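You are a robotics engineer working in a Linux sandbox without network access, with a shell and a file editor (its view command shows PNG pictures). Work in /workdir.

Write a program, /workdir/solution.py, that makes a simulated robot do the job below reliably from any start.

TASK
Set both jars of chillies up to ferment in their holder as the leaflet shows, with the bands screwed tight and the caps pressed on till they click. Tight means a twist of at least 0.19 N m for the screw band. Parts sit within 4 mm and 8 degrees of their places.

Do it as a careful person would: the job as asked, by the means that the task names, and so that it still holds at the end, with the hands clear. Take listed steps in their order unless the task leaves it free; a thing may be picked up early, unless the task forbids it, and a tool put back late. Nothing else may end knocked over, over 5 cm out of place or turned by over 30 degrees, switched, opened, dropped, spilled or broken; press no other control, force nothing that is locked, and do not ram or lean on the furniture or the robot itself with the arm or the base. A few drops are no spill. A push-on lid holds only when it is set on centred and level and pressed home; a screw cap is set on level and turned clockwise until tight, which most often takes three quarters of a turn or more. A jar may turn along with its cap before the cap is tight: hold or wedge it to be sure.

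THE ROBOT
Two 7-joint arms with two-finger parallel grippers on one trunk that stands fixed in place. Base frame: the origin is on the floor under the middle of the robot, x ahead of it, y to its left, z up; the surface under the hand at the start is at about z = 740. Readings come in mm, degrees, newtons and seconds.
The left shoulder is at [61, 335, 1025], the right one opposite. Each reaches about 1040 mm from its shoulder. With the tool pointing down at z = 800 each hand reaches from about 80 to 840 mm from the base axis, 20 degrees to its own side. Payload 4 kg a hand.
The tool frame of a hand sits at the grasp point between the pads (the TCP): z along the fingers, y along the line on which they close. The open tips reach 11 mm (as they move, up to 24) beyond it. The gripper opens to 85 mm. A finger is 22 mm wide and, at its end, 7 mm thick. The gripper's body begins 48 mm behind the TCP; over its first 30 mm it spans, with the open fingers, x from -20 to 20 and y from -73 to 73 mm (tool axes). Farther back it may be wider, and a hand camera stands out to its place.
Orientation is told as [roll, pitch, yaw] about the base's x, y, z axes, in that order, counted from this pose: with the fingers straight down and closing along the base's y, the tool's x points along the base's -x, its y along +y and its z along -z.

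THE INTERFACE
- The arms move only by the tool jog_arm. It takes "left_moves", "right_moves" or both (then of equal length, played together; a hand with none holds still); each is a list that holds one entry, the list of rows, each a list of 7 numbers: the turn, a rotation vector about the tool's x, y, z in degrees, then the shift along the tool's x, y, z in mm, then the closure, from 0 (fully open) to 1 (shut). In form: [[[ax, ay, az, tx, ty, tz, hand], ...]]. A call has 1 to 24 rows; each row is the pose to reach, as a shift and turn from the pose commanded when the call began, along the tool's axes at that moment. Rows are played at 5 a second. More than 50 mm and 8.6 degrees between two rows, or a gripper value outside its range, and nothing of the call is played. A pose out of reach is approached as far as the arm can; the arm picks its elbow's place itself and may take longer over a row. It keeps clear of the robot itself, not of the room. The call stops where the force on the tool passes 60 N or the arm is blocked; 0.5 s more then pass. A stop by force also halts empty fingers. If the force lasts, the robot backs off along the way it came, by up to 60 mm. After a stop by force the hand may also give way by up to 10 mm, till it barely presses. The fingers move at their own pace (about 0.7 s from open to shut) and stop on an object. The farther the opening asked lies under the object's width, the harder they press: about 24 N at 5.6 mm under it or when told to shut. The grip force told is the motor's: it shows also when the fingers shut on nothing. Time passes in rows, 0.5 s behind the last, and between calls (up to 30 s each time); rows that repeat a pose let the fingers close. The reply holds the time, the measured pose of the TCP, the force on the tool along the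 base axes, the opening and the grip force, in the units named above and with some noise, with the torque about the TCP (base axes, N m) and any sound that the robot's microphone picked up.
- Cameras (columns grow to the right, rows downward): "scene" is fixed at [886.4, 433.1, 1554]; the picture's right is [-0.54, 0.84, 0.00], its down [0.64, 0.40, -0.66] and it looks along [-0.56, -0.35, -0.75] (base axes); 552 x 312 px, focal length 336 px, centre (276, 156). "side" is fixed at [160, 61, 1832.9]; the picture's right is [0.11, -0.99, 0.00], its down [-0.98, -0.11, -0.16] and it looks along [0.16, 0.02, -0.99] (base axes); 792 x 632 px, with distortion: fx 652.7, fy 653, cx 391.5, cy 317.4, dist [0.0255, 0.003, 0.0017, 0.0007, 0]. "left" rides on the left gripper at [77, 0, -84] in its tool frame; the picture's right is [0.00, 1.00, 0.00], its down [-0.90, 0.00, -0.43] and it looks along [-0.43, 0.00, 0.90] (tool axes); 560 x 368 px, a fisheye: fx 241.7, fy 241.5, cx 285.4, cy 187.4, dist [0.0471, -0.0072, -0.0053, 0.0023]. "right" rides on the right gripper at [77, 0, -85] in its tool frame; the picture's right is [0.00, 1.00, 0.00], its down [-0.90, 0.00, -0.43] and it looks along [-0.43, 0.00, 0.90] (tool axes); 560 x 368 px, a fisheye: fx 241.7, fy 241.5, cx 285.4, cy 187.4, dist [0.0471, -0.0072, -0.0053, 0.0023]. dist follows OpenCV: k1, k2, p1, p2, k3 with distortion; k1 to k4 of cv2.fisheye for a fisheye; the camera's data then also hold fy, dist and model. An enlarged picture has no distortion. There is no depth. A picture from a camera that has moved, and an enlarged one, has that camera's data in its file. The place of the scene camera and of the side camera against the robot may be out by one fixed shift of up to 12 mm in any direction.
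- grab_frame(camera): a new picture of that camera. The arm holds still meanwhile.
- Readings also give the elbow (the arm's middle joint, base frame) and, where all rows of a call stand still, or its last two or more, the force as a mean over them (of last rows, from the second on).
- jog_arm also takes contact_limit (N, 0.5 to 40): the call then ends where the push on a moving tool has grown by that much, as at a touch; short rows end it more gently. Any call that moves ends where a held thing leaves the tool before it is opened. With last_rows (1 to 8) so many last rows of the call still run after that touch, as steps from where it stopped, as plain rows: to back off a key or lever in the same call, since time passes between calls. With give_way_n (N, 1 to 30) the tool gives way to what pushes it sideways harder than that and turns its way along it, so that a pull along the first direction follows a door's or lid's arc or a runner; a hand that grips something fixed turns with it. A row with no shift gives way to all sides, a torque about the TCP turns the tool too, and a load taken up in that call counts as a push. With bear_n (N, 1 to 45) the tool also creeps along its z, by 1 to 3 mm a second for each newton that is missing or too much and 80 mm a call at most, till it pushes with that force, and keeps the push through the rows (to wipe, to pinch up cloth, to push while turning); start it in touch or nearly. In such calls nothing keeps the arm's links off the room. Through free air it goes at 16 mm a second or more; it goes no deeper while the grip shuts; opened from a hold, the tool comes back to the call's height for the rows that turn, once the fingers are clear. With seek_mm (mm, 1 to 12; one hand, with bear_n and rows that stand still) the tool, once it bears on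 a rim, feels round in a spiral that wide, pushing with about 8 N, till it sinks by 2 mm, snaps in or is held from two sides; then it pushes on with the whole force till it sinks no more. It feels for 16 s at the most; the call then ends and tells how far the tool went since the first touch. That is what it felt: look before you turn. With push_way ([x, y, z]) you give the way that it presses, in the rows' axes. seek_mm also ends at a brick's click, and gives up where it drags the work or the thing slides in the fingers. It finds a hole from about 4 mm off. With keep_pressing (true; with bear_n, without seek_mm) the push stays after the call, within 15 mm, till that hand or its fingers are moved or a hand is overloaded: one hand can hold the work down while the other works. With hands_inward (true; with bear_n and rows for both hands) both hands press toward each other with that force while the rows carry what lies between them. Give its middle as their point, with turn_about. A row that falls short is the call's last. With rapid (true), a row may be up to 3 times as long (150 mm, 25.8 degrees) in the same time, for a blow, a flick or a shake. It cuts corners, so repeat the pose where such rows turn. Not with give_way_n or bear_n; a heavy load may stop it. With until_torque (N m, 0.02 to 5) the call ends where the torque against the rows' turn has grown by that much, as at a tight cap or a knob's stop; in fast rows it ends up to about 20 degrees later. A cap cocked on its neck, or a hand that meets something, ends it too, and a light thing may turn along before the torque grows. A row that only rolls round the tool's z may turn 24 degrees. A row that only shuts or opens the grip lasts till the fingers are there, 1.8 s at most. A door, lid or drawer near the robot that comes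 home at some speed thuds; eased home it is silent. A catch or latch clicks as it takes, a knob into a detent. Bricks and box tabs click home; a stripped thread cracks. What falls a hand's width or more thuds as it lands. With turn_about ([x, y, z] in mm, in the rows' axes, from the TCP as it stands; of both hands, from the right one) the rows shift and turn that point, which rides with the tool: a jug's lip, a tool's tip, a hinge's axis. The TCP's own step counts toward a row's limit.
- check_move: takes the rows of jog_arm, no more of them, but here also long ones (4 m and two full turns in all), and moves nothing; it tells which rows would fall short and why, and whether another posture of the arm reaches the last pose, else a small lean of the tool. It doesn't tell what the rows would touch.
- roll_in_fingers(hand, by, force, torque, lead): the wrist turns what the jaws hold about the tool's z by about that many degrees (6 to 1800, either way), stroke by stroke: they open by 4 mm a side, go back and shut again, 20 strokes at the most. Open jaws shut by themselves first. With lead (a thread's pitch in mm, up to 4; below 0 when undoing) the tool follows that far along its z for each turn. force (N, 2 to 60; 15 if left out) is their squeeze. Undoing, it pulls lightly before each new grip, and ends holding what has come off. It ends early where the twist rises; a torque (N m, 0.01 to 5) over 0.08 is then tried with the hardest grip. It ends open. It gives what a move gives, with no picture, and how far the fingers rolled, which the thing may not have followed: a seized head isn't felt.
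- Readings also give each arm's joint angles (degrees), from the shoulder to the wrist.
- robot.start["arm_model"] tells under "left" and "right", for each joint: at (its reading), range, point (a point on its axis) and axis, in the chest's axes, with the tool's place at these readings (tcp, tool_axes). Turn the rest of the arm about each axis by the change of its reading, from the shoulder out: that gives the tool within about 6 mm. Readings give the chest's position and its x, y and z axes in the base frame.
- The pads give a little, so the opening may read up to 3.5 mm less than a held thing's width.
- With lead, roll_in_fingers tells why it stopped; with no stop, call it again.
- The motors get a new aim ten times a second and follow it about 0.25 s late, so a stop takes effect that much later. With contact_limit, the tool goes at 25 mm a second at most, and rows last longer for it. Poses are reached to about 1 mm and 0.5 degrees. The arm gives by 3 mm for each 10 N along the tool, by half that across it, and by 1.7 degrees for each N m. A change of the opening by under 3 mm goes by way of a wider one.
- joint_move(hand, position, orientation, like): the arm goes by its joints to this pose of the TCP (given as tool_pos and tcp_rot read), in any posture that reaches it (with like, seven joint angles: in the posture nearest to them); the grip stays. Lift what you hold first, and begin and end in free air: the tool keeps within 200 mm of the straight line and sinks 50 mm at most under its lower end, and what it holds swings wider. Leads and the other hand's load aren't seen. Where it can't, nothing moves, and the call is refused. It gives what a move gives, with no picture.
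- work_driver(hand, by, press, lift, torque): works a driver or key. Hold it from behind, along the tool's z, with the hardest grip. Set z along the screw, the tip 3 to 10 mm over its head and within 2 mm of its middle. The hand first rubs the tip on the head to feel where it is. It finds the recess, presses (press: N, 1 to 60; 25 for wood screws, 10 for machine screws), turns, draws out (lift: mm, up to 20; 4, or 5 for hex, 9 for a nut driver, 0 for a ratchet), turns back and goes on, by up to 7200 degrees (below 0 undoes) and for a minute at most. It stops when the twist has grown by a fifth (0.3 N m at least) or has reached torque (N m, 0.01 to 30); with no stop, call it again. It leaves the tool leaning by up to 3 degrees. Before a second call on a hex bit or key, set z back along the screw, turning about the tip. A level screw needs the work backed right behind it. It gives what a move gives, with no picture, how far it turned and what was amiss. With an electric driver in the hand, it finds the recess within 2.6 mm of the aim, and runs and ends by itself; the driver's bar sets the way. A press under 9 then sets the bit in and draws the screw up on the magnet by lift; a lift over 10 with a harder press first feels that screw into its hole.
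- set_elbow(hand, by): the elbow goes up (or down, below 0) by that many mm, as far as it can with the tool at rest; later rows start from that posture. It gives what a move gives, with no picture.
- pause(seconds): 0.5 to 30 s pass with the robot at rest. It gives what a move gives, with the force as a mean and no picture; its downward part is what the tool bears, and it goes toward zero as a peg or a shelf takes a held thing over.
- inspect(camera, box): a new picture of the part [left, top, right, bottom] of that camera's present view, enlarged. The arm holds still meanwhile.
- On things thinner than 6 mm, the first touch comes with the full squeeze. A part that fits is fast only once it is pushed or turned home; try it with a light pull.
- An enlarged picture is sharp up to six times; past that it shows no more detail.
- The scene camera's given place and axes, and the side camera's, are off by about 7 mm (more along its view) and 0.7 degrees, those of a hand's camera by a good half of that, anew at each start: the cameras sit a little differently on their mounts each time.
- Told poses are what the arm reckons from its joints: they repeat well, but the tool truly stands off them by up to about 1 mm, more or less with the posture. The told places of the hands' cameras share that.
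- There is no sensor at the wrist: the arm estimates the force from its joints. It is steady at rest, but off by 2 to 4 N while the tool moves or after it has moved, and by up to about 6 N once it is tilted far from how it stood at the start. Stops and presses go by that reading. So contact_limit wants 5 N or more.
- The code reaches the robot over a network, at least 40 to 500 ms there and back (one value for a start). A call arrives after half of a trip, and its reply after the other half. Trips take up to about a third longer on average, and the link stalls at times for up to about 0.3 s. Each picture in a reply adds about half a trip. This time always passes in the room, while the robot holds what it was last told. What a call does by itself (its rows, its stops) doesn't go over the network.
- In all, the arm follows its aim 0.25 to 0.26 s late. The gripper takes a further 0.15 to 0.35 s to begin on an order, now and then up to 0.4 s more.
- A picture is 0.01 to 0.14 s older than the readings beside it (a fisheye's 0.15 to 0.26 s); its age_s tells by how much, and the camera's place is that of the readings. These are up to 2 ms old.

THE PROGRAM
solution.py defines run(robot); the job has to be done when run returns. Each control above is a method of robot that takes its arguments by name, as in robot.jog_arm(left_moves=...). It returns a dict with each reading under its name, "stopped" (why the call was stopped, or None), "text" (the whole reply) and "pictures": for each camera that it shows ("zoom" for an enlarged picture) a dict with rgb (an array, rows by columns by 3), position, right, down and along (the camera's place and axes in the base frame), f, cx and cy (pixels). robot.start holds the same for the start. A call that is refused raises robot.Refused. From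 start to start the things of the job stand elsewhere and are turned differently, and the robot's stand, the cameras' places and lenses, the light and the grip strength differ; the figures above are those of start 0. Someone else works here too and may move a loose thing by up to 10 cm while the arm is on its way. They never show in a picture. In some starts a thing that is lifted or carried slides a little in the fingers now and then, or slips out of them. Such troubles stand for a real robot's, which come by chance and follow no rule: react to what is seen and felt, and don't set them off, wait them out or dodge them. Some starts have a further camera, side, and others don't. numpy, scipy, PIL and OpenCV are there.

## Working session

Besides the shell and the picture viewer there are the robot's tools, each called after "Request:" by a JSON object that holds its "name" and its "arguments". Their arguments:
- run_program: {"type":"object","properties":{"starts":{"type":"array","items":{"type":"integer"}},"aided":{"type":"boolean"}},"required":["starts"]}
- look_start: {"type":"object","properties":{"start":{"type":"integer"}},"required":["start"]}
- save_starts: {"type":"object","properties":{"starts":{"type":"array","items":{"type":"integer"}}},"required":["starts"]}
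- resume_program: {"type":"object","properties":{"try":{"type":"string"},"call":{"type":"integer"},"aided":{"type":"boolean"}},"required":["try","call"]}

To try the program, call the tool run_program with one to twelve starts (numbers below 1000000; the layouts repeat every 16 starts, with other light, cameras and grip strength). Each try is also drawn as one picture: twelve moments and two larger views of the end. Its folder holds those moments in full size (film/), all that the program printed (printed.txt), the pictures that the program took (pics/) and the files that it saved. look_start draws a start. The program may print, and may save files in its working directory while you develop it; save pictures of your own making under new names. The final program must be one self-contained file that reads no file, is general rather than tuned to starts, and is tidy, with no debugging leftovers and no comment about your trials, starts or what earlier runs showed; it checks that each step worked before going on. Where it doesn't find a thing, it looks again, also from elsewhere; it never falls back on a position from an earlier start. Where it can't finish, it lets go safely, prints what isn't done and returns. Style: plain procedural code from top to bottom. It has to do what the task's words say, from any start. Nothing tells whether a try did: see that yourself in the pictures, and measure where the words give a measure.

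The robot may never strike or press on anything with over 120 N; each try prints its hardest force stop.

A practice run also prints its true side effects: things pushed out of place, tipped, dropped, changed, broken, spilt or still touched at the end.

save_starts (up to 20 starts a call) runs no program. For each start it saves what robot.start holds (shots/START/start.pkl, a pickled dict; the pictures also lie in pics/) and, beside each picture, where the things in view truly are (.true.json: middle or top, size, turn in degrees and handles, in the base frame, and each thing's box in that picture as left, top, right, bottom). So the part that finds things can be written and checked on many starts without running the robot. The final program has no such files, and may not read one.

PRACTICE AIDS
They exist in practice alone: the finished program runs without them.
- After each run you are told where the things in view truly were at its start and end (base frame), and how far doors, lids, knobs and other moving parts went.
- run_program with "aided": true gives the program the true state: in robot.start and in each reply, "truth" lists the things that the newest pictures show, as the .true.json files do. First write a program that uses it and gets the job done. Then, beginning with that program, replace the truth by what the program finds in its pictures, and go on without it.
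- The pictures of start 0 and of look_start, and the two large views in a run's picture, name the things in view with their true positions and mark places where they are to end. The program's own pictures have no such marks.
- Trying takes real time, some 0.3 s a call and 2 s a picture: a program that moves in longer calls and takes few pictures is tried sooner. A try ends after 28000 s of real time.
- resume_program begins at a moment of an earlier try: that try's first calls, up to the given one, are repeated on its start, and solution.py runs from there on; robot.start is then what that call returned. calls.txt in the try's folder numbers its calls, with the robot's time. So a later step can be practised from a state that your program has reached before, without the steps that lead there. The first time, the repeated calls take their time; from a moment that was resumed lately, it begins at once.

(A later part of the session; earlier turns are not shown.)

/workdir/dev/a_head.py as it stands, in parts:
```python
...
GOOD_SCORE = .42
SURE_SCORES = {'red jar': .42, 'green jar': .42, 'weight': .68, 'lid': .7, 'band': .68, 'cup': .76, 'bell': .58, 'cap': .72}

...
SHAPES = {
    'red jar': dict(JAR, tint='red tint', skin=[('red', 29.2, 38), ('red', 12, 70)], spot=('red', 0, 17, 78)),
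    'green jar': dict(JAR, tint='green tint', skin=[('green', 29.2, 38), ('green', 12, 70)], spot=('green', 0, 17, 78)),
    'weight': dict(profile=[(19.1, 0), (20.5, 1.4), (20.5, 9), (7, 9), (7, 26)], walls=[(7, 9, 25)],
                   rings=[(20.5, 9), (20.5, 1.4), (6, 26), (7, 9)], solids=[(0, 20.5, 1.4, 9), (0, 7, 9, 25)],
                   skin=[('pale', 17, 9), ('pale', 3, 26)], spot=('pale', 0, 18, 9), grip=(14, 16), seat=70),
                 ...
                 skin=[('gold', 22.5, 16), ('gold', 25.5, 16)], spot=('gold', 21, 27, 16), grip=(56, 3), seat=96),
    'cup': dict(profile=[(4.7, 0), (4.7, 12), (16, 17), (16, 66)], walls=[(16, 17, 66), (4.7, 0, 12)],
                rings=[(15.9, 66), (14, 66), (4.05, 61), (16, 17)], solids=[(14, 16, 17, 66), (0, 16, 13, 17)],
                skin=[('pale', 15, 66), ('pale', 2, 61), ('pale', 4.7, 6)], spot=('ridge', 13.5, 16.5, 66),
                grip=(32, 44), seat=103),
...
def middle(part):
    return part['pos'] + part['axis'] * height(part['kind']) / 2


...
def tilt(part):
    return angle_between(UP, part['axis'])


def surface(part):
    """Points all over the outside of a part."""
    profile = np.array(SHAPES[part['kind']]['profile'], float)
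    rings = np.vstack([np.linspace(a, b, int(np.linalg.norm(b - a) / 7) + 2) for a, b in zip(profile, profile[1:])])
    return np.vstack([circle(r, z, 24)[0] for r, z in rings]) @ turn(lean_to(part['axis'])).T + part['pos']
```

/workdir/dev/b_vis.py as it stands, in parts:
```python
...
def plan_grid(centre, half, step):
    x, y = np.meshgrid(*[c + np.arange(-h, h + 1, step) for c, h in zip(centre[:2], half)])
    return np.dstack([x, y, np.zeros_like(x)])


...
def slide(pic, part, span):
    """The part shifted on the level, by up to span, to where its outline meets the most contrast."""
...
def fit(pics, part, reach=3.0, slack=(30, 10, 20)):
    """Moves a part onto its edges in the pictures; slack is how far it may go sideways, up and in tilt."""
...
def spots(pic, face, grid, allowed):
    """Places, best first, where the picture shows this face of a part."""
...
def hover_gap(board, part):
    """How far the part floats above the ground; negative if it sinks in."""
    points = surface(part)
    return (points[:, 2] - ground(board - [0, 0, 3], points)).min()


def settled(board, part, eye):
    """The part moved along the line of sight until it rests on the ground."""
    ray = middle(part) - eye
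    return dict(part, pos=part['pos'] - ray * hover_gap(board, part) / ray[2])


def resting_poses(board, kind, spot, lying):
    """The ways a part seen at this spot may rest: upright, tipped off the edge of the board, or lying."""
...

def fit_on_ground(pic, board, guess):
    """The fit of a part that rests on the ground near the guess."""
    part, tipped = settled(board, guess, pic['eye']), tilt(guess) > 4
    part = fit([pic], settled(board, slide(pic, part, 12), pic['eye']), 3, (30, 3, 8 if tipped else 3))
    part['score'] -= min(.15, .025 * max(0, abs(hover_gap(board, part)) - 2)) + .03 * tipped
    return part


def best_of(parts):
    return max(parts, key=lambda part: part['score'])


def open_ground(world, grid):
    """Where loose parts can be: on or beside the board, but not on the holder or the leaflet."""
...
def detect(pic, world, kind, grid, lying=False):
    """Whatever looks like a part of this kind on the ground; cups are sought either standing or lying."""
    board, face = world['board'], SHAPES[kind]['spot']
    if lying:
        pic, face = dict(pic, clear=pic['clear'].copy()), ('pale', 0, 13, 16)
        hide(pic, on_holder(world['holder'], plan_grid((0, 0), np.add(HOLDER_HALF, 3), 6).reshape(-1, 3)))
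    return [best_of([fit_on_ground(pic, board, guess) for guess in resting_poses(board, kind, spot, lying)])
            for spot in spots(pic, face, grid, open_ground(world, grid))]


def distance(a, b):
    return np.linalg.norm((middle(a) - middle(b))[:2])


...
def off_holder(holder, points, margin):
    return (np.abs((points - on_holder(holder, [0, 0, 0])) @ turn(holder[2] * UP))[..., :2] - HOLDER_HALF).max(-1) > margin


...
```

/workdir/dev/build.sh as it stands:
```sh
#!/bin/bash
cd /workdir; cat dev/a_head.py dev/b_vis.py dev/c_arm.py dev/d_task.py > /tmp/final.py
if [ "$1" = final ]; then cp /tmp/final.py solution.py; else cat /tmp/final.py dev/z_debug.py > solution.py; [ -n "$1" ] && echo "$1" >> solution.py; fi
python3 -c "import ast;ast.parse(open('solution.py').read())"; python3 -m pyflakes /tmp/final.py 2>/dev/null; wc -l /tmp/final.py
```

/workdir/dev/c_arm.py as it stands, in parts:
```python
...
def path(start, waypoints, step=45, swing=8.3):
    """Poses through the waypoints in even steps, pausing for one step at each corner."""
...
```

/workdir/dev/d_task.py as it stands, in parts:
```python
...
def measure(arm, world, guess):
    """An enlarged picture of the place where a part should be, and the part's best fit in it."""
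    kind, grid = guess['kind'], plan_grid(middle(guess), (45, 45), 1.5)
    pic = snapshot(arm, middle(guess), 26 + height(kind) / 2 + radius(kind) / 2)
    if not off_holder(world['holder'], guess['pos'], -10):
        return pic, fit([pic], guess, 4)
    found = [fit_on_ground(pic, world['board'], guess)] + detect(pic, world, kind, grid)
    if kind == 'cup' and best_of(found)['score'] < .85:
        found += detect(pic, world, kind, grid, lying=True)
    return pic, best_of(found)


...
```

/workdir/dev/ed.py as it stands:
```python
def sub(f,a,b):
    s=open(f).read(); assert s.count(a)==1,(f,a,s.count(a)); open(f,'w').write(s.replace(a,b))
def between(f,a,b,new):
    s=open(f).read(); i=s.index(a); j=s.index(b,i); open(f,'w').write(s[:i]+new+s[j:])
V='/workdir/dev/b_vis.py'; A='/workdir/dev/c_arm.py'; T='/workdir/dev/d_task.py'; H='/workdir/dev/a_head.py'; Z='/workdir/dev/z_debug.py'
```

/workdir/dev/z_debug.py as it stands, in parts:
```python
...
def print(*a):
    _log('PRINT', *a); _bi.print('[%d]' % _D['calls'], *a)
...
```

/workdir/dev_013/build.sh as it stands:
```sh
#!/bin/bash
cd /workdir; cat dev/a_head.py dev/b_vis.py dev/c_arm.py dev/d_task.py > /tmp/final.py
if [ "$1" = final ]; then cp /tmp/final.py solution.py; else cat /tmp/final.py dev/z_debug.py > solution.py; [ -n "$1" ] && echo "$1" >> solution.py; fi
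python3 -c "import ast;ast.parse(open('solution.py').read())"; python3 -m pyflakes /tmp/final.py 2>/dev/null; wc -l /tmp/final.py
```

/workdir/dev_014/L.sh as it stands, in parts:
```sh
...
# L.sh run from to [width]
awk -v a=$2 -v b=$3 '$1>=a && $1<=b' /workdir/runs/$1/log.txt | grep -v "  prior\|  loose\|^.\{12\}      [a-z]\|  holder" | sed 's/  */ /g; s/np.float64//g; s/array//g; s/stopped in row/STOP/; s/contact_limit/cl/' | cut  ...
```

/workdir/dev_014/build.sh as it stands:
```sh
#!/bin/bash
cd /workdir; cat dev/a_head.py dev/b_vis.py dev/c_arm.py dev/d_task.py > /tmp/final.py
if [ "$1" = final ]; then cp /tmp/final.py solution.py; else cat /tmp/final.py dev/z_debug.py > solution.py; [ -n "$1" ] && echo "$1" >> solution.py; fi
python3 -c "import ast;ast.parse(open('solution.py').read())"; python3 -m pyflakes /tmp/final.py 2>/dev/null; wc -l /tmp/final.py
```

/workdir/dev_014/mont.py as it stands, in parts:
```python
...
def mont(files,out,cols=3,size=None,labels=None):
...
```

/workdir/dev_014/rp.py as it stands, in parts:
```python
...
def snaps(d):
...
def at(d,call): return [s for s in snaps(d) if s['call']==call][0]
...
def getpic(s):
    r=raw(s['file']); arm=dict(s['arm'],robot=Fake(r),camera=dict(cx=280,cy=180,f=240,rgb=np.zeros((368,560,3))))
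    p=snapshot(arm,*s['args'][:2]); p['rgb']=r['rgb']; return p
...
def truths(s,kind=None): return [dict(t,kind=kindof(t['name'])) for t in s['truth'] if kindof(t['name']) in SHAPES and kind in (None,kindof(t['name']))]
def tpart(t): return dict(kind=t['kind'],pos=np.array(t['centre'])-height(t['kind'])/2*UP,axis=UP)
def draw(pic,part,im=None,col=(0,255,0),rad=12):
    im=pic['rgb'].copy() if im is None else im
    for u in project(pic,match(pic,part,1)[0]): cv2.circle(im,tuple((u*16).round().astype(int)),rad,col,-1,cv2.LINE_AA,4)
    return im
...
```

View /tmp/m.png

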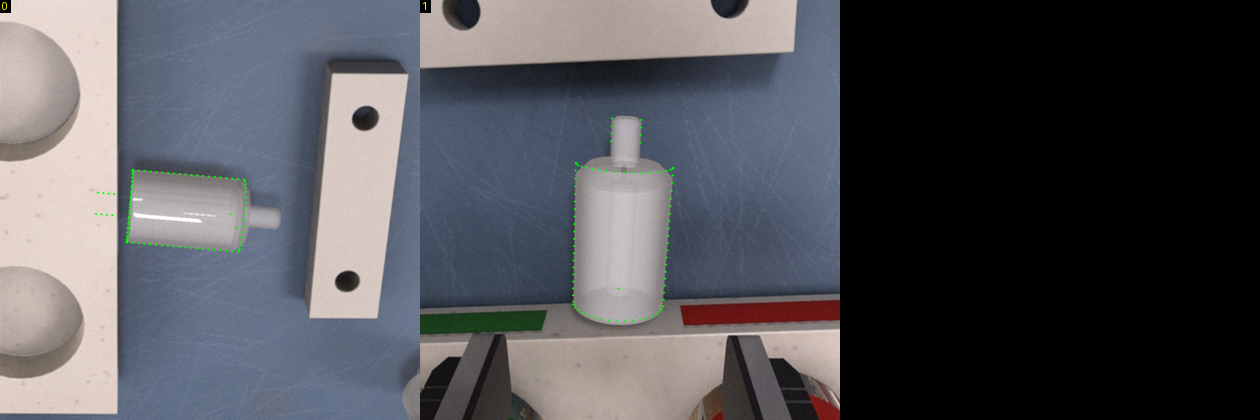

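```bash
cd /workdir; python3 - <<'E'
exec(open('/workdir/dev/ed.py').read())
between(V,"def fit_on_ground","def best_of",'''def fit_on_ground(pic, world, guess):
    """The fit of a part that rests on the ground near the guess; it counts less if it floats, and not in the holder."""
    board, tipped = world['board'], tilt(guess) > 4
    part = settled(board, slide(pic, settled(board, guess, pic['eye']), 12), pic['eye'])
    part = fit([pic], part, 3, (30, 3, 8 if tipped else 3))
    part['score'] -= min(.15, .025 * max(0, abs(hover_gap(board, part)) - 2)) + .03 * tipped
    part['score'] *= off_holder(world['holder'], surface(part), -7).all()
    return part


''')
between(V,"    board, face = world['board'], SHAPES[kind]['spot']","def distance",'''    face = ('pale', 0, 13, 16) if lying else SHAPES[kind]['spot']
    return [best_of([fit_on_ground(pic, world, guess) for guess in resting_poses(world['board'], kind, spot, lying)])
            for spot in spots(pic, face, grid, open_ground(world, grid))]


''')
sub(T,"[fit_on_ground(pic, world['board'], guess)]","[fit_on_ground(pic, world, guess)]")
E
cat > /tmp/t3.py <<'E'
exec(open('/workdir/dev/rp.py').read())
LY=[('015_start108',48),('014_start108',325),('014_start108',328)]
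LY=[(s['run'],s['call']) for r in ('015_start108','014_start108') for s in snaps(r) if s['args'][1]<100 and np.linalg.norm(s['args'][0]-[486,15,766])<45 and s['by'] in ('measure','look_closely','take')]
print(LY)
ST=[s for r in sorted(glob.glob('runs/01[45]_start*')) for s in snaps(os.path.basename(r)) if s['by'] in('take','measure') and any(np.linalg.norm(np.array(t['centre'])-s['args'][0])<8 and t['tilt']<5 for t in truths(s,'cup'))]
SP=[(getpic(s),tpart(min(truths(s,'cup'),key=lambda t:np.linalg.norm(np.array(t['centre'])-s['args'][0])))) for s in ST[::2]]
LP=[(getpic(at(*a)),at(*a)['world']) for a in LY]
base=dict(SHAPES['cup'])
for name,ch in [('base',{}),('stem end',dict(rings=base['rings']+[(4.6,0)])),
   ('z18',dict(rings=[(15.9,66),(14,66),(4.05,61),(16,18),(4.6,0)])),('z19',dict(rings=[(15.9,66),(14,66),(4.05,61),(16,19),(4.6,0)])),
   ('z16',dict(rings=[(15.9,66),(14,66),(4.05,61),(16,16),(4.6,0)])),('z15',dict(rings=[(15.9,66),(14,66),(4.05,61),(15,15),(4.6,0)])),
   ('none',dict(rings=[(15.9,66),(14,66),(4.05,61),(4.6,0)]))]:
    SHAPES['cup']=dict(base,**ch)
    out=[]
    for i,(pic,w) in enumerate(LP):
        f=sorted(detect(pic,w,'cup',plan_grid((486,15),(45,45),1.5),True),key=lambda p:-p['score'])
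        p=fit([pic],f[0],1.3,(30,3,10)); out.append('%s %.0f %.2f/%.2f'%(middle(p).round(),tilt(p),f[0]['score'],p['score']))
        if name=='stem end': cv2.imwrite('/tmp/v%d.png'%i,draw(pic,p)[:,:,::-1])
    st=[fit([pic],slide(pic,p,5),3,(30,3,3))['score'] for pic,p in SP]
    print(name,out,'standing',np.percentile(st,[0,10,50]))
mont(['/tmp/v%d.png'%i for i in range(len(LP))],'/tmp/m.png',3,520,list('abcdef'))
E
python3 /tmp/t3.py
```

```text
[('015_start108', 48), ('014_start108', 325), ('014_start108', 328)]
base ['[487.  12. 765.] 94 0.60/0.61', '[487.  14. 767.] 96 0.78/0.90', '[487.  15. 767.] 95 0.80/0.93'] standing [0.94 0.94 0.98]
stem end ['[487.  14. 769.] 87 0.64/0.67', '[486.  15. 767.] 91 0.78/0.80', '[486.  15. 767.] 91 0.80/0.82'] standing [0.94 0.94 0.98]
z18 ['[487.  15. 766.] 92 0.82/0.86', '[487.  14. 766.] 94 0.84/0.88', '[486.  15. 766.] 89 0.82/0.84'] standing [0.97 0.98 0.99]
z19 ['[487.  12. 766.] 90 0.64/0.65', '[486.  15. 767.] 93 0.85/0.87', '[486.  15. 767.] 92 0.82/0.84'] standing [0.97 0.98 0.99]
z16 ['[487.  14. 768.] 92 0.77/0.79', '[486.  15. 766.] 85 0.77/0.78', '[485.  15. 766.] 86 0.74/0.74'] standing [0.9  0.91 0.91]
z15 ['[487.  14. 769.] 88 0.69/0.74', '[486.  15. 766.] 90 0.92/0.95', '[486.  15. 767.] 90 0.93/0.95'] standing [0.96 0.98 0.98]
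none ['[487.  14. 769.] 88 0.69/0.74', '[486.  15. 766.] 90 0.92/0.95', '[486.  15. 767.] 90 0.93/0.95'] standing [0.96 0.98 0.98]
```

View /tmp/m.png

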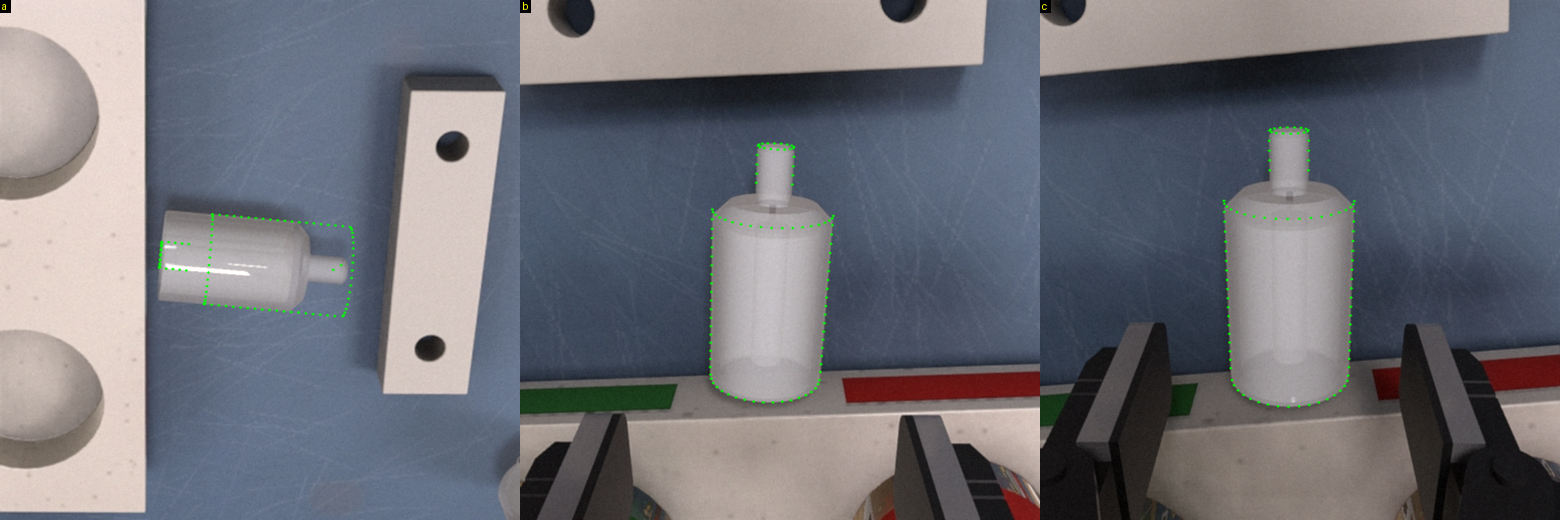

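```bash
cd /workdir; python3 - <<'E'
s=open('/tmp/t3.py').read()
i=s.index("for name,ch in"); j=s.index("    SHAPES['cup']=dict")
s=s[:i]+"""R=[(15.9,66),(14,66),(4.05,61),(4.6,0)]; W=[(16,18,66),(4.7,0,12)]
for name,ch in [('18',dict(rings=R+[(16,18)],walls=W)),('18.4',dict(rings=R+[(16,18.4)],walls=W))]+[('%s %s'%(r,z),dict(rings=R+[(16,18.3),(r,z)],walls=W,solids=[(14,16,18.3,66),(0,r,z,18.3)])) for r in (10,11,12) for z in (13,14,15)]:
"""+s[j:].replace("if name=='stem end'","if name=='11 14'").replace("'%s %.0f %.2f/%.2f'%(middle(p).round(),","'%s %.0f %.2f/%.2f'%(p['axis'][0].round(),")
open('/tmp/t3.py','w').write(s)
E
python3 /tmp/t3.py
```

```text
[('015_start108', 48), ('014_start108', 325), ('014_start108', 328)]
18 ['1.0 92 0.81/0.86', '1.0 95 0.84/0.87', '1.0 89 0.80/0.84'] standing [0.97 0.97 0.99]
18.4 ['1.0 92 0.66/0.67', '1.0 94 0.85/0.92', '1.0 93 0.83/0.87'] standing [0.97 0.97 0.99]
10 13 ['1.0 92 0.80/0.81', '1.0 94 0.76/0.76', '1.0 93 0.76/0.79'] standing [0.96 0.97 0.99]
10 14 ['1.0 92 0.82/0.85', '1.0 94 0.79/0.82', '1.0 93 0.79/0.79'] standing [0.96 0.97 0.99]
10 15 ['1.0 92 0.78/0.80', '1.0 92 0.74/0.74', '1.0 92 0.71/0.73'] standing [0.96 0.97 0.99]
11 13 ['1.0 92 0.79/0.81', '1.0 94 0.73/0.73', '1.0 93 0.76/0.73'] standing [0.96 0.97 0.99]
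11 14 ['1.0 92 0.83/0.86', '1.0 94 0.85/0.81', '1.0 93 0.83/0.85'] standing [0.96 0.97 0.99]
11 15 ['1.0 92 0.78/0.80', '1.0 92 0.78/0.82', '1.0 91 0.74/0.77'] standing [0.96 0.97 0.99]
12 13 ['1.0 92 0.80/0.81', '1.0 94 0.79/0.78', '1.0 93 0.72/0.73'] standing [0.96 0.97 0.99]
12 14 ['1.0 92 0.81/0.83', '1.0 91 0.84/0.88', '1.0 91 0.83/0.86'] standing [0.96 0.97 0.99]
12 15 ['1.0 92 0.80/0.85', '1.0 90 0.80/0.81', '1.0 90 0.79/0.82'] standing [0.96 0.97 0.99]
```

```bash
cd /workdir; python3 - <<'E'
exec(open('/workdir/dev/ed.py').read())
between(H,"    'cup': dict(","                skin=[('pale', 15, 66)","""    'cup': dict(profile=[(4.7, 0), (4.7, 14), (11.7, 14), (16, 18.3), (16, 66)], walls=[(16, 18, 66), (4.7, 0, 12)],
                rings=[(15.9, 66), (14, 66), (4.05, 61), (16, 18.3), (11.7, 14), (4.6, 0)],
                solids=[(14, 16, 18.3, 66), (0, 11.7, 14, 18.3)],
""")
sub(H,"'cup': .76","'cup': .68")
E
cat > /tmp/t4.py <<'E'
exec(open('/workdir/dev/rp.py').read())
res=[]
for r in sorted(glob.glob('runs/015_start*')):
    calls=[int(l[:4]) for l in open(r+'/log.txt') if 'MEAS cup' in l]
    for c in calls:
        s=at(os.path.basename(r),c); pic=getpic(s); g=plan_grid(s['args'][0],(45,45),1.5)
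        f=detect(pic,s['world'],'cup',g)
        if not f or best_of(f)['score']<.85: f+=detect(pic,s['world'],'cup',g,True)
        if f:
            p=best_of(f); T=[t for x in snaps(os.path.basename(r)) for t in truths(x,'cup')]
            res.append((round(p['score'],2),round(tilt(p)),round(min(np.linalg.norm(middle(p)-t['centre']) for t in T)),r[14:],c))
print(sorted([x for x in res if x[2]<8])[:5]); print(sorted([x for x in res if x[2]>=8])[::-1][:6])
E
python3 /tmp/t4.py | sed 's/np.float64//g'; dev/build.sh
```

```text
[((0.87), 0, 4, '103', 65), ((0.95), 0, 2, '103', 45), ((0.95), 0, 2, '107', 44), ((0.96), 0, 4, '0', 66), ((0.97), 0, 1, '0', 47)]
[((0.59), 1, 194, '108', 44), ((0.49), 90, 225, '107', 62), ((0.47), 92, 530, '103', 56), ((0.45), 94, 463, '108', 58), ((0.44), 89, 83, '102', 48), ((0.43), 90, 166, '108', 49)]
1440 /tmp/final.py
```

Request:
{"name": "run_program", "arguments": {"starts": [112,113,114,115,116,118,119,122,123,124,126,127], "aided": true}}

```text
start 112: the program ran to its end; ended at 880 s after 484 calls; force stops 0; side effects: none; picture: runs/016_start112/film.png
truly, at the start (base frame, mm): red chilli jar middle [574.0, 419.0, 800.0], turned -80.0 degrees; pickling weight middle [516.0, 245.0, 763.0], turned -114.0 degrees; grommet lid middle [392.0, 280.0, 762.0], turned 71.0 degrees; airlock cup middle [296.0, 355.0, 783.0], turned 150.0 degrees; airlock bell middle [302.0, -46.0, 768.0], turned 36.0 degrees; green chilli jar middle [547.0, -173.0, 800.0], turned -94.0 degrees; pickling weight middle [242.0, -85.0, 758.0], turned -125.0 degrees; grommet lid middle [302.0, -276.0, 762.0], turned -58.0 degrees; airlock cup middle [291.0, 38.0, 783.0], turned 103.0 degrees; airlock bell middle [238.0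, -145.0, 750.0], turned 89.0 degrees; screw band middle [292.0, 249.0, 758.0], turned -12.0 degrees; airlock cap middle [275.0, 174.0, 756.0], turned 75.0 degrees; screw band middle [341.0, -168.0, 758.0], turned 38.0 degrees; airlock cap middle [564.0, -264.0, 756.0], turned -38.0 degrees; jar holder middle [470.0, 60.0, 765.0], turned -90.0 degrees; blue prep board middle [420.0, 60.0, 753.0], turned -90.0 degrees
truly, at the end (base frame, mm): red chilli jar middle [470.0, 115.0, 812.0], turned 96.0 degrees; pickling weight middle [469.0, 116.0, 845.0], turned 150.0 degrees; grommet lid middle [470.0, 115.0, 868.0], turned -26.0 degrees; airlock cup middle [469.0, 116.0, 898.0], turned -165.0 degrees; airlock bell middle [470.0, 116.0, 910.0], turned 31.0 degrees; green chilli jar middle [470.0, 4.0, 812.0], turned -151.0 degrees; pickling weight middle [470.0, 4.0, 845.0], turned 73.0 degrees; grommet lid middle [470.0, 5.0, 868.0], turned 130.0 degrees; airlock cup middle [470.0, 5.0, 898.0], turned 73.0 degrees; airlock bell middle [468.0, 3.0, 910.0], turned 177.0 degrees; screw band middle [470.0, 115.0, 860.0], turned -4.0 degrees; airlock cap middle [469.0, 116.0, 928.0], turned 15.0 degrees; screw band middle [470.0, 4.0, 860.0], turned -9.0 degrees; airlock cap middle [470.0, 5.0, 928.0], turned -38.0 degrees; yellow drumette middle [570.0, -449.0, 759.0], turned -2.0 degrees; brown drumette middle [570.0, -388.0, 758.0], turned -176.0 degrees
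[156] green jar: the lid is not where it was
[162] green jar: the lid is not where it was
[484] Both jars are set up.

start 113: the program ran to its end; ended at 765 s after 475 calls; force stops 0; side effects: none; picture: runs/016_start113/film.png
truly, at the start (base frame, mm): red chilli jar middle [363.0, 358.0, 800.0], turned -66.0 degrees; pickling weight middle [544.0, 380.0, 763.0], turned 59.0 degrees; grommet lid middle [413.0, 102.0, 762.0], turned 111.0 degrees; airlock cup middle [342.0, 201.0, 783.0], turned -3.0 degrees; airlock bell middle [581.0, 147.0, 768.0], turned -137.0 degrees; green chilli jar middle [469.0, -282.0, 800.0], turned 54.0 degrees; pickling weight middle [575.0, -325.0, 763.0], turned -177.0 degrees; grommet lid middle [288.0, -282.0, 754.0], turned 114.0 degrees; airlock cup middle [285.0, -68.0, 773.0], turned -34.0 degrees; airlock bell middle [544.0, -122.0, 768.0], turned -109.0 degrees; screw band middle [507.0, 287.0, 758.0], turned 104.0 degrees; airlock cap middle [305.0, 139.0, 754.0], turned -61.0 degrees; screw band middle [648.0, -308.0, 754.0], turned -79.0 degrees; airlock cap middle [395.0, -198.0, 756.0], turned -56.0 degrees; jar holder middle [520.0, 10.0, 765.0], turned -90.0 degrees; blue prep board middle [470.0, 10.0, 753.0], turned -90.0 degrees
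truly, at the end (base frame, mm): red chilli jar middle [519.0, 65.0, 812.0], turned -74.0 degrees; pickling weight middle [520.0, 66.0, 845.0], turned -110.0 degrees; grommet lid middle [519.0, 65.0, 868.0], turned -2.0 degrees; airlock cup middle [520.0, 65.0, 898.0], turned 42.0 degrees; airlock bell middle [520.0, 65.0, 910.0], turned -168.0 degrees; green chilli jar middle [520.0, -46.0, 812.0], turned -115.0 degrees; pickling weight middle [520.0, -46.0, 845.0], turned 129.0 degrees; grommet lid middle [520.0, -46.0, 868.0], turned -82.0 degrees; airlock cup middle [520.0, -46.0, 898.0], turned -49.0 degrees; airlock bell middle [519.0, -46.0, 910.0], turned -140.0 degrees; screw band middle [519.0, 65.0, 860.0], turned 152.0 degrees; airlock cap middle [520.0, 65.0, 928.0], turned 86.0 degrees; screw band middle [520.0, -46.0, 860.0], turned 111.0 degrees; airlock cap middle [520.0, -46.0, 928.0], turned 49.0 degrees
[78] green jar: the green jar slipped out of the fingers
[165] green jar: the weight is not where it was
[171] green jar: the weight is not where it was
[475] Both jars are set up.

start 114: the program ran to its end; ended at 685 s after 445 calls; force stops 0; side effects: none; picture: runs/016_start114/film.png
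truly, at the start (base frame, mm): red chilli jar middle [568.0, 323.0, 800.0], turned 72.0 degrees; pickling weight middle [544.0, 448.0, 761.0], turned -103.0 degrees; grommet lid middle [424.0, 229.0, 762.0], turned -43.0 degrees; airlock cup middle [432.0, 16.0, 783.0], turned -47.0 degrees; airlock bell middle [422.0, 112.0, 768.0], turned 36.0 degrees; green chilli jar middle [512.0, -258.0, 800.0], turned -10.0 degrees; pickling weight middle [595.0, -296.0, 763.0], turned -60.0 degrees; grommet lid middle [302.0, -152.0, 759.0], turned 15.0 degrees; airlock cup middle [377.0, -124.0, 783.0], turned -144.0 degrees; airlock bell middle [342.0, 155.0, 768.0], turned -18.0 degrees; screw band middle [298.0, 61.0, 755.0], turned -15.0 degrees; airlock cap middle [287.0, 323.0, 746.0], turned -46.0 degrees; screw band middle [472.0, -108.0, 758.0], turned -141.0 degrees; airlock cap middle [290.0, -232.0, 746.0], turned -127.0 degrees; jar holder middle [520.0, 60.0, 765.0], turned -90.0 degrees; blue prep board middle [470.0, 60.0, 753.0], turned -90.0 degrees
truly, at the end (base frame, mm): red chilli jar middle [519.0, 115.0, 812.0], turned -127.0 degrees; pickling weight middle [520.0, 4.0, 845.0], turned 53.0 degrees; grommet lid middle [519.0, 114.0, 868.0], turned -155.0 degrees; airlock cup middle [520.0, 114.0, 898.0], turned -5.0 degrees; airlock bell middle [520.0, 4.0, 910.0], turned 77.0 degrees; green chilli jar middle [520.0, 4.0, 812.0], turned -20.0 degrees; pickling weight middle [518.0, 115.0, 845.0], turned -167.0 degrees; grommet lid middle [520.0, 4.0, 868.0], turned -85.0 degrees; airlock cup middle [519.0, 4.0, 898.0], turned -160.0 degrees; airlock bell middle [520.0, 114.0, 910.0], turned -13.0 degrees; screw band middle [519.0, 115.0,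 860.0], turned 22.0 degrees; airlock cap middle [520.0, 114.0, 928.0], turned 149.0 degrees; screw band middle [520.0, 4.0, 860.0], turned -93.0 degrees; airlock cap middle [519.0, 4.0, 928.0], turned 69.0 degrees
[119] red jar: the weight is not where it was
[125] red jar: the weight is not where it was
[445] Both jars are set up.

start 115: the program ran to its end; ended at 835 s after 560 calls; force stops 0; side effects: none; picture: runs/016_start115/film.png
truly, at the start (base frame, mm): red chilli jar middle [657.0, 444.0, 795.0], turned 171.0 degrees; pickling weight middle [603.0, 349.0, 763.0], turned -76.0 degrees; grommet lid middle [472.0, 525.0, 762.0], turned 118.0 degrees; airlock cup middle [439.0, 447.0, 783.0], turned 167.0 degrees; airlock bell middle [290.0, 208.0, 758.0], turned 63.0 degrees; green chilli jar middle [592.0, -24.0, 800.0], turned -105.0 degrees; pickling weight middle [530.0, -228.0, 760.0], turned 43.0 degrees; grommet lid middle [373.0, -63.0, 762.0], turned 156.0 degrees; airlock cup middle [548.0, 318.0, 783.0], turned -170.0 degrees; airlock bell middle [529.0, -25.0, 768.0], turned 80.0 degrees; screw band middle [421.0, 357.0, 758.0], turned -16.0 degrees; airlock cap middle [355.0, 442.0, 756.0], turned 38.0 degrees; screw band middle [397.0, -203.0, 758.0], turned -23.0 degrees; airlock cap middle [638.0, -147.0, 753.0], turned -111.0 degrees; jar holder middle [520.0, 160.0, 765.0], turned -90.0 degrees; blue prep board middle [470.0, 160.0, 753.0], turned -90.0 degrees
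truly, at the end (base frame, mm): red chilli jar middle [520.0, 214.0, 812.0], turned 9.0 degrees; pickling weight middle [520.0, 106.0, 845.0], turned 146.0 degrees; grommet lid middle [521.0, 214.0, 868.0], turned -56.0 degrees; airlock cup middle [520.0, 214.0, 898.0], turned 167.0 degrees; airlock bell middle [520.0, 215.0, 910.0], turned 166.0 degrees; green chilli jar middle [519.0, 105.0, 812.0], turned 52.0 degrees; pickling weight middle [523.0, 214.0, 845.0], turned 136.0 degrees; grommet lid middle [519.0, 105.0, 868.0], turned 43.0 degrees; airlock cup middle [519.0, 104.0, 898.0], turned -126.0 degrees; airlock bell middle [519.0, 105.0, 910.0], turned -168.0 degrees; screw band middle [520.0, 214.0, 860.0], turned -67.0 degrees; airlock cap middle [520.0, 214.0, 928.0], turned 8.0 degrees; screw band middle [519.0, 105.0, 860.0], turned 41.0 degrees; airlock cap middle [519.0, 104.0, 928.0], turned -37.0 degrees
[116] red jar: the weight slipped out of the fingers
[138] red jar: the weight is handed over by way of the board
[155] red jar: the weight is handed over by way of the board
[172] red jar: the weight is handed over by way of the board
[462] green jar: the bell is not where it was
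[468] green jar: the bell is not where it was
[509] green jar: no clear grasp of the cap was found
[560] Both jars are set up.

start 116: the program ran to its end; ended at 667 s after 440 calls; force stops 0; side effects: none; picture: runs/016_start116/film.png
truly, at the start (base frame, mm): red chilli jar middle [482.0, 432.0, 800.0], turned -81.0 degrees; pickling weight middle [474.0, 323.0, 763.0], turned 178.0 degrees; grommet lid middle [460.0, 238.0, 762.0], turned 131.0 degrees; airlock cup middle [382.0, 148.0, 783.0], turned -72.0 degrees; airlock bell middle [571.0, 18.0, 768.0], turned 177.0 degrees; green chilli jar middle [355.0, -140.0, 800.0], turned 103.0 degrees; pickling weight middle [415.0, -274.0, 763.0], turned 66.0 degrees; grommet lid middle [555.0, -34.0, 762.0], turned 1.0 degrees; airlock cup middle [470.0, -154.0, 783.0], turned -158.0 degrees; airlock bell middle [318.0, 175.0, 768.0], turned -93.0 degrees; screw band middle [311.0, 386.0, 758.0], turned -107.0 degrees; airlock cap middle [241.0, 180.0, 751.0], turned 8.0 degrees; screw band middle [334.0, -264.0, 758.0], turned -175.0 degrees; airlock cap middle [236.0, 85.0, 746.0], turned 10.0 degrees; jar holder middle [470.0, 60.0, 765.0], turned -90.0 degrees; leaflet middle [722.0, 160.0, 873.0], turned -88.0 degrees
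truly, at the end (base frame, mm): red chilli jar middle [471.0, 115.0, 812.0], turned -84.0 degrees; pickling weight middle [471.0, 115.0, 845.0], turned 84.0 degrees; grommet lid middle [471.0, 116.0, 868.0], turned 7.0 degrees; airlock cup middle [470.0, 116.0, 898.0], turned -12.0 degrees; airlock bell middle [472.0, 5.0, 910.0], turned -49.0 degrees; green chilli jar middle [471.0, 4.0, 812.0], turned 121.0 degrees; pickling weight middle [469.0, 6.0, 845.0], turned -7.0 degrees; grommet lid middle [471.0, 4.0, 868.0], turned -22.0 degrees; airlock cup middle [471.0, 5.0, 898.0], turned 172.0 degrees; airlock bell middle [471.0, 117.0, 910.0], turned -94.0 degrees; screw band middle [471.0, 115.0, 860.0], turned -81.0 degrees; airlock cap middle [470.0, 116.0, 928.0], turned -87.0 degrees; screw band middle [471.0, 4.0, 860.0], turned -101.0 degrees; airlock cap middle [471.0, 5.0, 928.0], turned 11.0 degrees; yellow drumette middle [570.0, -449.0, 759.0], turned -2.0 degrees; brown drumette middle [570.0, -388.0, 758.0], turned -176.0 degrees
[176] red jar: the lid is not where it was
[182] red jar: the lid is not where it was
[440] Both jars are set up.

start 118: the program ran to its end; ended at 652 s after 433 calls; force stops 0; side effects: none; picture: runs/016_start118/film.png
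truly, at the start (base frame, mm): red chilli jar middle [521.0, 257.0, 800.0], turned -14.0 degrees; pickling weight middle [411.0, 221.0, 763.0], turned -140.0 degrees; grommet lid middle [281.0, 305.0, 762.0], turned 13.0 degrees; airlock cup middle [516.0, -116.0, 783.0], turned 40.0 degrees; airlock bell middle [577.0, 93.0, 768.0], turned 97.0 degrees; green chilli jar middle [366.0, 26.0, 800.0], turned -168.0 degrees; pickling weight middle [253.0, -48.0, 761.0], turned 8.0 degrees; grommet lid middle [361.0, 110.0, 762.0], turned -44.0 degrees; airlock cup middle [391.0, -40.0, 783.0], turned 80.0 degrees; airlock bell middle [574.0, -242.0, 768.0], turned -89.0 degrees; screw band middle [432.0, 379.0, 758.0], turned -84.0 degrees; airlock cap middle [511.0, 435.0, 756.0], turned 86.0 degrees; screw band middle [448.0, -270.0, 758.0], turned -55.0 degrees; airlock cap middle [332.0, -76.0, 756.0], turned 24.0 degrees; brown drumette middle [570.0, -388.0, 758.0], turned -176.0 degrees; jar holder middle [470.0, 60.0, 765.0], turned -90.0 degrees
truly, at the end (base frame, mm): red chilli jar middle [470.0, 116.0, 812.0], turned -127.0 degrees; pickling weight middle [471.0, 116.0, 845.0], turned 103.0 degrees; grommet lid middle [470.0, 116.0, 868.0], turned -100.0 degrees; airlock cup middle [468.0, 6.0, 898.0], turned 160.0 degrees; airlock bell middle [470.0, 115.0, 910.0], turned -124.0 degrees; green chilli jar middle [469.0, 5.0, 812.0], turned 5.0 degrees; pickling weight middle [469.0, 7.0, 845.0], turned -89.0 degrees; grommet lid middle [469.0, 5.0, 868.0], turned -98.0 degrees; airlock cup middle [470.0, 116.0, 898.0], turned 95.0 degrees; airlock bell middle [468.0, 6.0, 910.0], turned -88.0 degrees; screw band middle [470.0, 116.0, 860.0], turned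 -51.0 degrees; airlock cap middle [470.0, 116.0, 928.0], turned 86.0 degrees; screw band middle [469.0, 5.0, 860.0], turned 38.0 degrees; airlock cap middle [468.0, 6.0, 928.0], turned 23.0 degrees; yellow drumette middle [570.0, -449.0, 759.0], turned -2.0 degrees; brown drumette middle [570.0, -388.0, 758.0], turned -176.0 degrees
[247] green jar: the band is not where it was
[253] green jar: the band is not where it was
[433] Both jars are set up.

start 119: the program ran to its end; ended at 796 s after 454 calls; force stops 0; side effects: none; picture: runs/016_start119/film.png
truly, at the start (base frame, mm): red chilli jar middle [286.0, 260.0, 795.0], turned 72.0 degrees; pickling weight middle [386.0, 132.0, 763.0], turned 163.0 degrees; grommet lid middle [523.0, 336.0, 762.0], turned 1.0 degrees; airlock cup middle [616.0, 45.0, 783.0], turned -19.0 degrees; airlock bell middle [328.0, -148.0, 768.0], turned -27.0 degrees; green chilli jar middle [546.0, -395.0, 800.0], turned -146.0 degrees; pickling weight middle [429.0, -74.0, 763.0], turned -9.0 degrees; grommet lid middle [574.0, -282.0, 762.0], turned 162.0 degrees; airlock cup middle [313.0, 69.0, 783.0], turned -57.0 degrees; airlock bell middle [312.0, -272.0, 768.0], turned 12.0 degrees; screw band middle [560.0, 243.0, 758.0], turned 116.0 degrees; airlock cap middle [419.0, 287.0, 756.0], turned -154.0 degrees; screw band middle [391.0, -260.0, 758.0], turned -78.0 degrees; airlock cap middle [318.0, -335.0, 756.0], turned -70.0 degrees; jar holder middle [520.0, -40.0, 765.0], turned -90.0 degrees; blue prep board middle [470.0, -40.0, 753.0], turned -90.0 degrees
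truly, at the end (base frame, mm): red chilli jar middle [519.0, 16.0, 812.0], turned 49.0 degrees; pickling weight middle [520.0, 15.0, 845.0], turned -46.0 degrees; grommet lid middle [520.0, 15.0, 868.0], turned -122.0 degrees; airlock cup middle [519.0, -95.0, 898.0], turned 86.0 degrees; airlock bell middle [520.0, 15.0, 910.0], turned 9.0 degrees; green chilli jar middle [519.0, -95.0, 812.0], turned 33.0 degrees; pickling weight middle [519.0, -95.0, 845.0], turned -38.0 degrees; grommet lid middle [519.0, -96.0, 868.0], turned 66.0 degrees; airlock cup middle [519.0, 15.0, 898.0], turned -58.0 degrees; airlock bell middle [519.0, -96.0, 910.0], turned -177.0 degrees; screw band middle [519.0, 16.0, 860.0], turned 140.0 degrees; airlock cap middle [519.0, 15.0, 928.0], turned -154.0 degrees; screw band middle [519.0, -95.0, 860.0], turned -23.0 degrees; airlock cap middle [519.0, -95.0, 928.0], turned 140.0 degrees
[364] red jar: the bell is not where it was
[454] Both jars are set up.

start 122: the program ran to its end; ended at 775 s after 481 calls; force stops 0; side effects: none; picture: runs/016_start122/film.png
truly, at the start (base frame, mm): red chilli jar middle [580.0, 232.0, 800.0], turned -23.0 degrees; pickling weight middle [663.0, 298.0, 753.0], turned 152.0 degrees; grommet lid middle [419.0, 376.0, 762.0], turned 166.0 degrees; airlock cup middle [303.0, -220.0, 773.0], turned 73.0 degrees; airlock bell middle [490.0, 415.0, 750.0], turned -178.0 degrees; green chilli jar middle [474.0, -368.0, 800.0], turned -18.0 degrees; pickling weight middle [610.0, 62.0, 763.0], turned -42.0 degrees; grommet lid middle [412.0, 26.0, 762.0], turned -95.0 degrees; airlock cup middle [281.0, -143.0, 773.0], turned -180.0 degrees; airlock bell middle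 [438.0, -211.0, 768.0], turned -171.0 degrees; screw band middle [474.0, 238.0, 758.0], turned -132.0 degrees; airlock cap middle [333.0, 345.0, 756.0], turned 103.0 degrees; screw band middle [381.0, -306.0, 758.0], turned -140.0 degrees; airlock cap middle [299.0, -85.0, 753.0], turned 115.0 degrees; jar holder middle [520.0, 10.0, 765.0], turned -90.0 degrees; blue prep board middle [470.0, 10.0, 753.0], turned -90.0 degrees
truly, at the end (base frame, mm): red chilli jar middle [519.0, 65.0, 812.0], turned -145.0 degrees; pickling weight middle [517.0, 64.0, 845.0], turned -63.0 degrees; grommet lid middle [520.0, 64.0, 868.0], turned -47.0 degrees; airlock cup middle [520.0, -46.0, 898.0], turned 58.0 degrees; airlock bell middle [520.0, 63.0, 910.0], turned 57.0 degrees; green chilli jar middle [520.0, -45.0, 812.0], turned 146.0 degrees; pickling weight middle [521.0, -45.0, 845.0], turned -147.0 degrees; grommet lid middle [520.0, -46.0, 868.0], turned 5.0 degrees; airlock cup middle [519.0, 64.0, 898.0], turned -135.0 degrees; airlock bell middle [521.0, -45.0, 910.0], turned -166.0 degrees; screw band middle [519.0, 65.0, 860.0], turned 161.0 degrees; airlock cap middle [519.0, 64.0, 928.0], turned 73.0 degrees; screw band middle [520.0, -45.0, 860.0], turned -100.0 degrees; airlock cap middle [520.0, -46.0, 928.0], turned 116.0 degrees
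[165] green jar: the fingers met something beside the lid
[481] Both jars are set up.

start 123: the program ran to its end; ended at 775 s after 462 calls; force stops 0; side effects: none; picture: runs/016_start123/film.png
truly, at the start (base frame, mm): red chilli jar middle [641.0, 248.0, 800.0], turned -136.0 degrees; pickling weight middle [714.0, 334.0, 753.0], turned -62.0 degrees; grommet lid middle [398.0, 368.0, 762.0], turned -63.0 degrees; airlock cup middle [380.0, 113.0, 783.0], turned 47.0 degrees; airlock bell middle [598.0, 424.0, 768.0], turned 156.0 degrees; green chilli jar middle [594.0, -100.0, 800.0], turned 61.0 degrees; pickling weight middle [595.0, -182.0, 763.0], turned -15.0 degrees; grommet lid middle [466.0, 145.0, 762.0], turned -166.0 degrees; airlock cup middle [393.0, 222.0, 783.0], turned -123.0 degrees; airlock bell middle [337.0, -26.0, 750.0], turned 92.0 degrees; screw band middle [540.0, 270.0, 758.0], turned -170.0 degrees; airlock cap middle [528.0, 398.0, 756.0], turned -128.0 degrees; screw band middle [505.0, -280.0, 758.0], turned -69.0 degrees; airlock cap middle [512.0, -205.0, 756.0], turned 7.0 degrees; jar holder middle [570.0, 60.0, 765.0], turned -90.0 degrees; blue prep board middle [520.0, 60.0, 753.0], turned -90.0 degrees
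truly, at the end (base frame, mm): red chilli jar middle [569.0, 114.0, 812.0], turned 30.0 degrees; pickling weight middle [570.0, 116.0, 845.0], turned 133.0 degrees; grommet lid middle [570.0, 114.0, 868.0], turned -142.0 degrees; airlock cup middle [569.0, 115.0, 898.0], turned 73.0 degrees; airlock bell middle [570.0, 115.0, 910.0], turned 155.0 degrees; green chilli jar middle [569.0, 4.0, 812.0], turned 53.0 degrees; pickling weight middle [569.0, 5.0, 845.0], turned -110.0 degrees; grommet lid middle [570.0, 4.0, 868.0], turned 66.0 degrees; airlock cup middle [569.0, 4.0, 898.0], turned -77.0 degrees; airlock bell middle [571.0, 5.0, 910.0], turned -85.0 degrees; screw band middle [569.0, 114.0, 860.0], turned -128.0 degrees; airlock cap middle [569.0, 115.0, 928.0], turned -41.0 degrees; screw band middle [569.0, 4.0, 860.0], turned 38.0 degrees; airlock cap middle [569.0, 4.0, 928.0], turned -9.0 degrees
[181] red jar: the lid is not where it was
[187] red jar: the lid is not where it was
[331] green jar: the cup slipped out of the fingers
[462] Both jars are set up.

start 124: the program ran to its end; ended at 1193 s after 662 calls; force stops 0; side effects: none; picture: runs/016_start124/film.png
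truly, at the start (base frame, mm): red chilli jar middle [595.0, 183.0, 800.0], turned 75.0 degrees; pickling weight middle [571.0, 398.0, 761.0], turned -56.0 degrees; grommet lid middle [431.0, 257.0, 762.0], turned -68.0 degrees; airlock cup middle [372.0, 111.0, 783.0], turned 64.0 degrees; airlock bell middle [364.0, 329.0, 768.0], turned -70.0 degrees; green chilli jar middle [532.0, -163.0, 800.0], turned -136.0 degrees; pickling weight middle [662.0, -352.0, 763.0], turned 61.0 degrees; grommet lid middle [344.0, -134.0, 757.0], turned -135.0 degrees; airlock cup middle [486.0, 15.0, 766.0], turned -95.0 degrees; airlock bell middle [494.0, -341.0, 768.0], turned -169.0 degrees; screw band middle [511.0, 219.0, 758.0], turned 105.0 degrees; airlock cap middle [653.0, 372.0, 756.0], turned 152.0 degrees; screw band middle [563.0, -354.0, 758.0], turned 72.0 degrees; airlock cap middle [374.0, -246.0, 756.0], turned 150.0 degrees; brown drumette middle [670.0, -438.0, 758.0], turned -176.0 degrees; yellow drumette middle [670.0, -499.0, 759.0], turned -2.0 degrees
truly, at the end (base frame, mm): red chilli jar middle [569.0, 65.0, 812.0], turned -34.0 degrees; pickling weight middle [569.0, 66.0, 845.0], turned -141.0 degrees; grommet lid middle [570.0, 66.0, 868.0], turned -177.0 degrees; airlock cup middle [569.0, 66.0, 898.0], turned 109.0 degrees; airlock bell middle [570.0, 65.0, 910.0], turned -70.0 degrees; green chilli jar middle [570.0, -46.0, 812.0], turned 126.0 degrees; pickling weight middle [572.0, -45.0, 845.0], turned -12.0 degrees; grommet lid middle [571.0, -45.0, 868.0], turned 124.0 degrees; airlock cup middle [570.0, -45.0, 898.0], turned -44.0 degrees; airlock bell middle [571.0, -45.0, 910.0], turned 103.0 degrees; screw band middle [569.0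, 65.0, 860.0], turned 142.0 degrees; airlock cap middle [569.0, 66.0, 928.0], turned 152.0 degrees; screw band middle [570.0, -46.0, 860.0], turned 134.0 degrees; airlock cap middle [570.0, -45.0, 928.0], turned 149.0 degrees
[147] green jar: the green jar does not go into its place
[212] green jar: the green jar does not go into its place
[302] green jar: the right arm fell short
[348] green jar: the right arm fell short
[662] Both jars are set up.

start 126: the program ran to its end; ended at 642 s after 420 calls; force stops 0; side effects: none; picture: runs/016_start126/film.png
truly, at the start (base frame, mm): red chilli jar middle [394.0, 282.0, 800.0], turned 159.0 degrees; pickling weight middle [476.0, 306.0, 763.0], turned -106.0 degrees; grommet lid middle [671.0, 470.0, 762.0], turned 174.0 degrees; airlock cup middle [337.0, 172.0, 773.0], turned -156.0 degrees; airlock bell middle [672.0, 83.0, 768.0], turned -10.0 degrees; green chilli jar middle [430.0, -23.0, 800.0], turned 0.0 degrees; pickling weight middle [576.0, -177.0, 763.0], turned -15.0 degrees; grommet lid middle [427.0, -228.0, 762.0], turned 62.0 degrees; airlock cup middle [615.0, 285.0, 783.0], turned -15.0 degrees; airlock bell middle [511.0, -101.0, 768.0], turned 131.0 degrees; screw band middle [579.0, 438.0, 758.0], turned 40.0 degrees; airlock cap middle [419.0, 459.0, 756.0], turned 31.0 degrees; screw band middle [642.0, -256.0, 758.0], turned 151.0 degrees; airlock cap middle [580.0, -61.0, 756.0], turned -34.0 degrees; jar holder middle [570.0, 110.0, 765.0], turned -90.0 degrees; blue prep board middle [520.0, 110.0, 753.0], turned -90.0 degrees
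truly, at the end (base frame, mm): red chilli jar middle [569.0, 165.0, 812.0], turned 51.0 degrees; pickling weight middle [570.0, 166.0, 845.0], turned 148.0 degrees; grommet lid middle [570.0, 165.0, 868.0], turned 64.0 degrees; airlock cup middle [569.0, 55.0, 898.0], turned -127.0 degrees; airlock bell middle [570.0, 165.0, 910.0], turned 108.0 degrees; green chilli jar middle [570.0, 54.0, 812.0], turned 177.0 degrees; pickling weight middle [570.0, 54.0, 845.0], turned -19.0 degrees; grommet lid middle [570.0, 55.0, 868.0], turned -32.0 degrees; airlock cup middle [569.0, 165.0, 898.0], turned -15.0 degrees; airlock bell middle [569.0, 55.0, 910.0], turned 122.0 degrees; screw band middle [569.0, 165.0, 860.0], turned 78.0 degrees; airlock cap middle [569.0, 165.0, 928.0], turned 32.0 degrees; screw band middle [570.0, 54.0, 860.0], turned -159.0 degrees; airlock cap middle [569.0, 55.0, 928.0], turned -35.0 degrees
[420] Both jars are set up.

start 127: the program ran to its end; ended at 678 s after 430 calls; force stops 0; side effects: none; picture: runs/016_start127/film.png
truly, at the start (base frame, mm): red chilli jar middle [429.0, 246.0, 800.0], turned 136.0 degrees; pickling weight middle [409.0, 414.0, 763.0], turned 77.0 degrees; grommet lid middle [467.0, 22.0, 762.0], turned -45.0 degrees; airlock cup middle [622.0, -36.0, 783.0], turned -147.0 degrees; airlock bell middle [670.0, 285.0, 768.0], turned -5.0 degrees; green chilli jar middle [541.0, -249.0, 800.0], turned 94.0 degrees; pickling weight middle [559.0, -135.0, 763.0], turned -157.0 degrees; grommet lid middle [351.0, 102.0, 759.0], turned 94.0 degrees; airlock cup middle [457.0, 105.0, 783.0], turned -132.0 degrees; airlock bell middle [328.0, -115.0, 758.0], turned 27.0 degrees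; screw band middle [710.0, 418.0, 748.0], turned 7.0 degrees; airlock cap middle [518.0, 373.0, 756.0], turned -106.0 degrees; screw band middle [372.0, -200.0, 758.0], turned -14.0 degrees; airlock cap middle [362.0, -28.0, 756.0], turned 80.0 degrees; blue prep board middle [520.0, 110.0, 753.0], turned -90.0 degrees; jar holder middle [570.0, 110.0, 765.0], turned -90.0 degrees
truly, at the end (base frame, mm): red chilli jar middle [569.0, 165.0, 812.0], turned 121.0 degrees; pickling weight middle [569.0, 166.0, 845.0], turned -28.0 degrees; grommet lid middle [569.0, 55.0, 868.0], turned -112.0 degrees; airlock cup middle [568.0, 55.0, 898.0], turned -147.0 degrees; airlock bell middle [570.0, 164.0, 910.0], turned -153.0 degrees; green chilli jar middle [569.0, 55.0, 812.0], turned -90.0 degrees; pickling weight middle [568.0, 55.0, 845.0], turned 108.0 degrees; grommet lid middle [569.0, 165.0, 868.0], turned -11.0 degrees; airlock cup middle [569.0, 164.0, 898.0], turned -73.0 degrees; airlock bell middle [569.0, 55.0, 910.0], turned 29.0 degrees; screw band middle [569.0, 165.0, 860.0], turned -102.0 degrees; airlock cap middle [569.0, 164.0, 928.0], turned -105.0 degrees; screw band middle [569.0, 55.0, 860.0], turned 66.0 degrees; airlock cap middle [568.0, 55.0, 928.0], turned 78.0 degrees
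[430] Both jars are set up.
```

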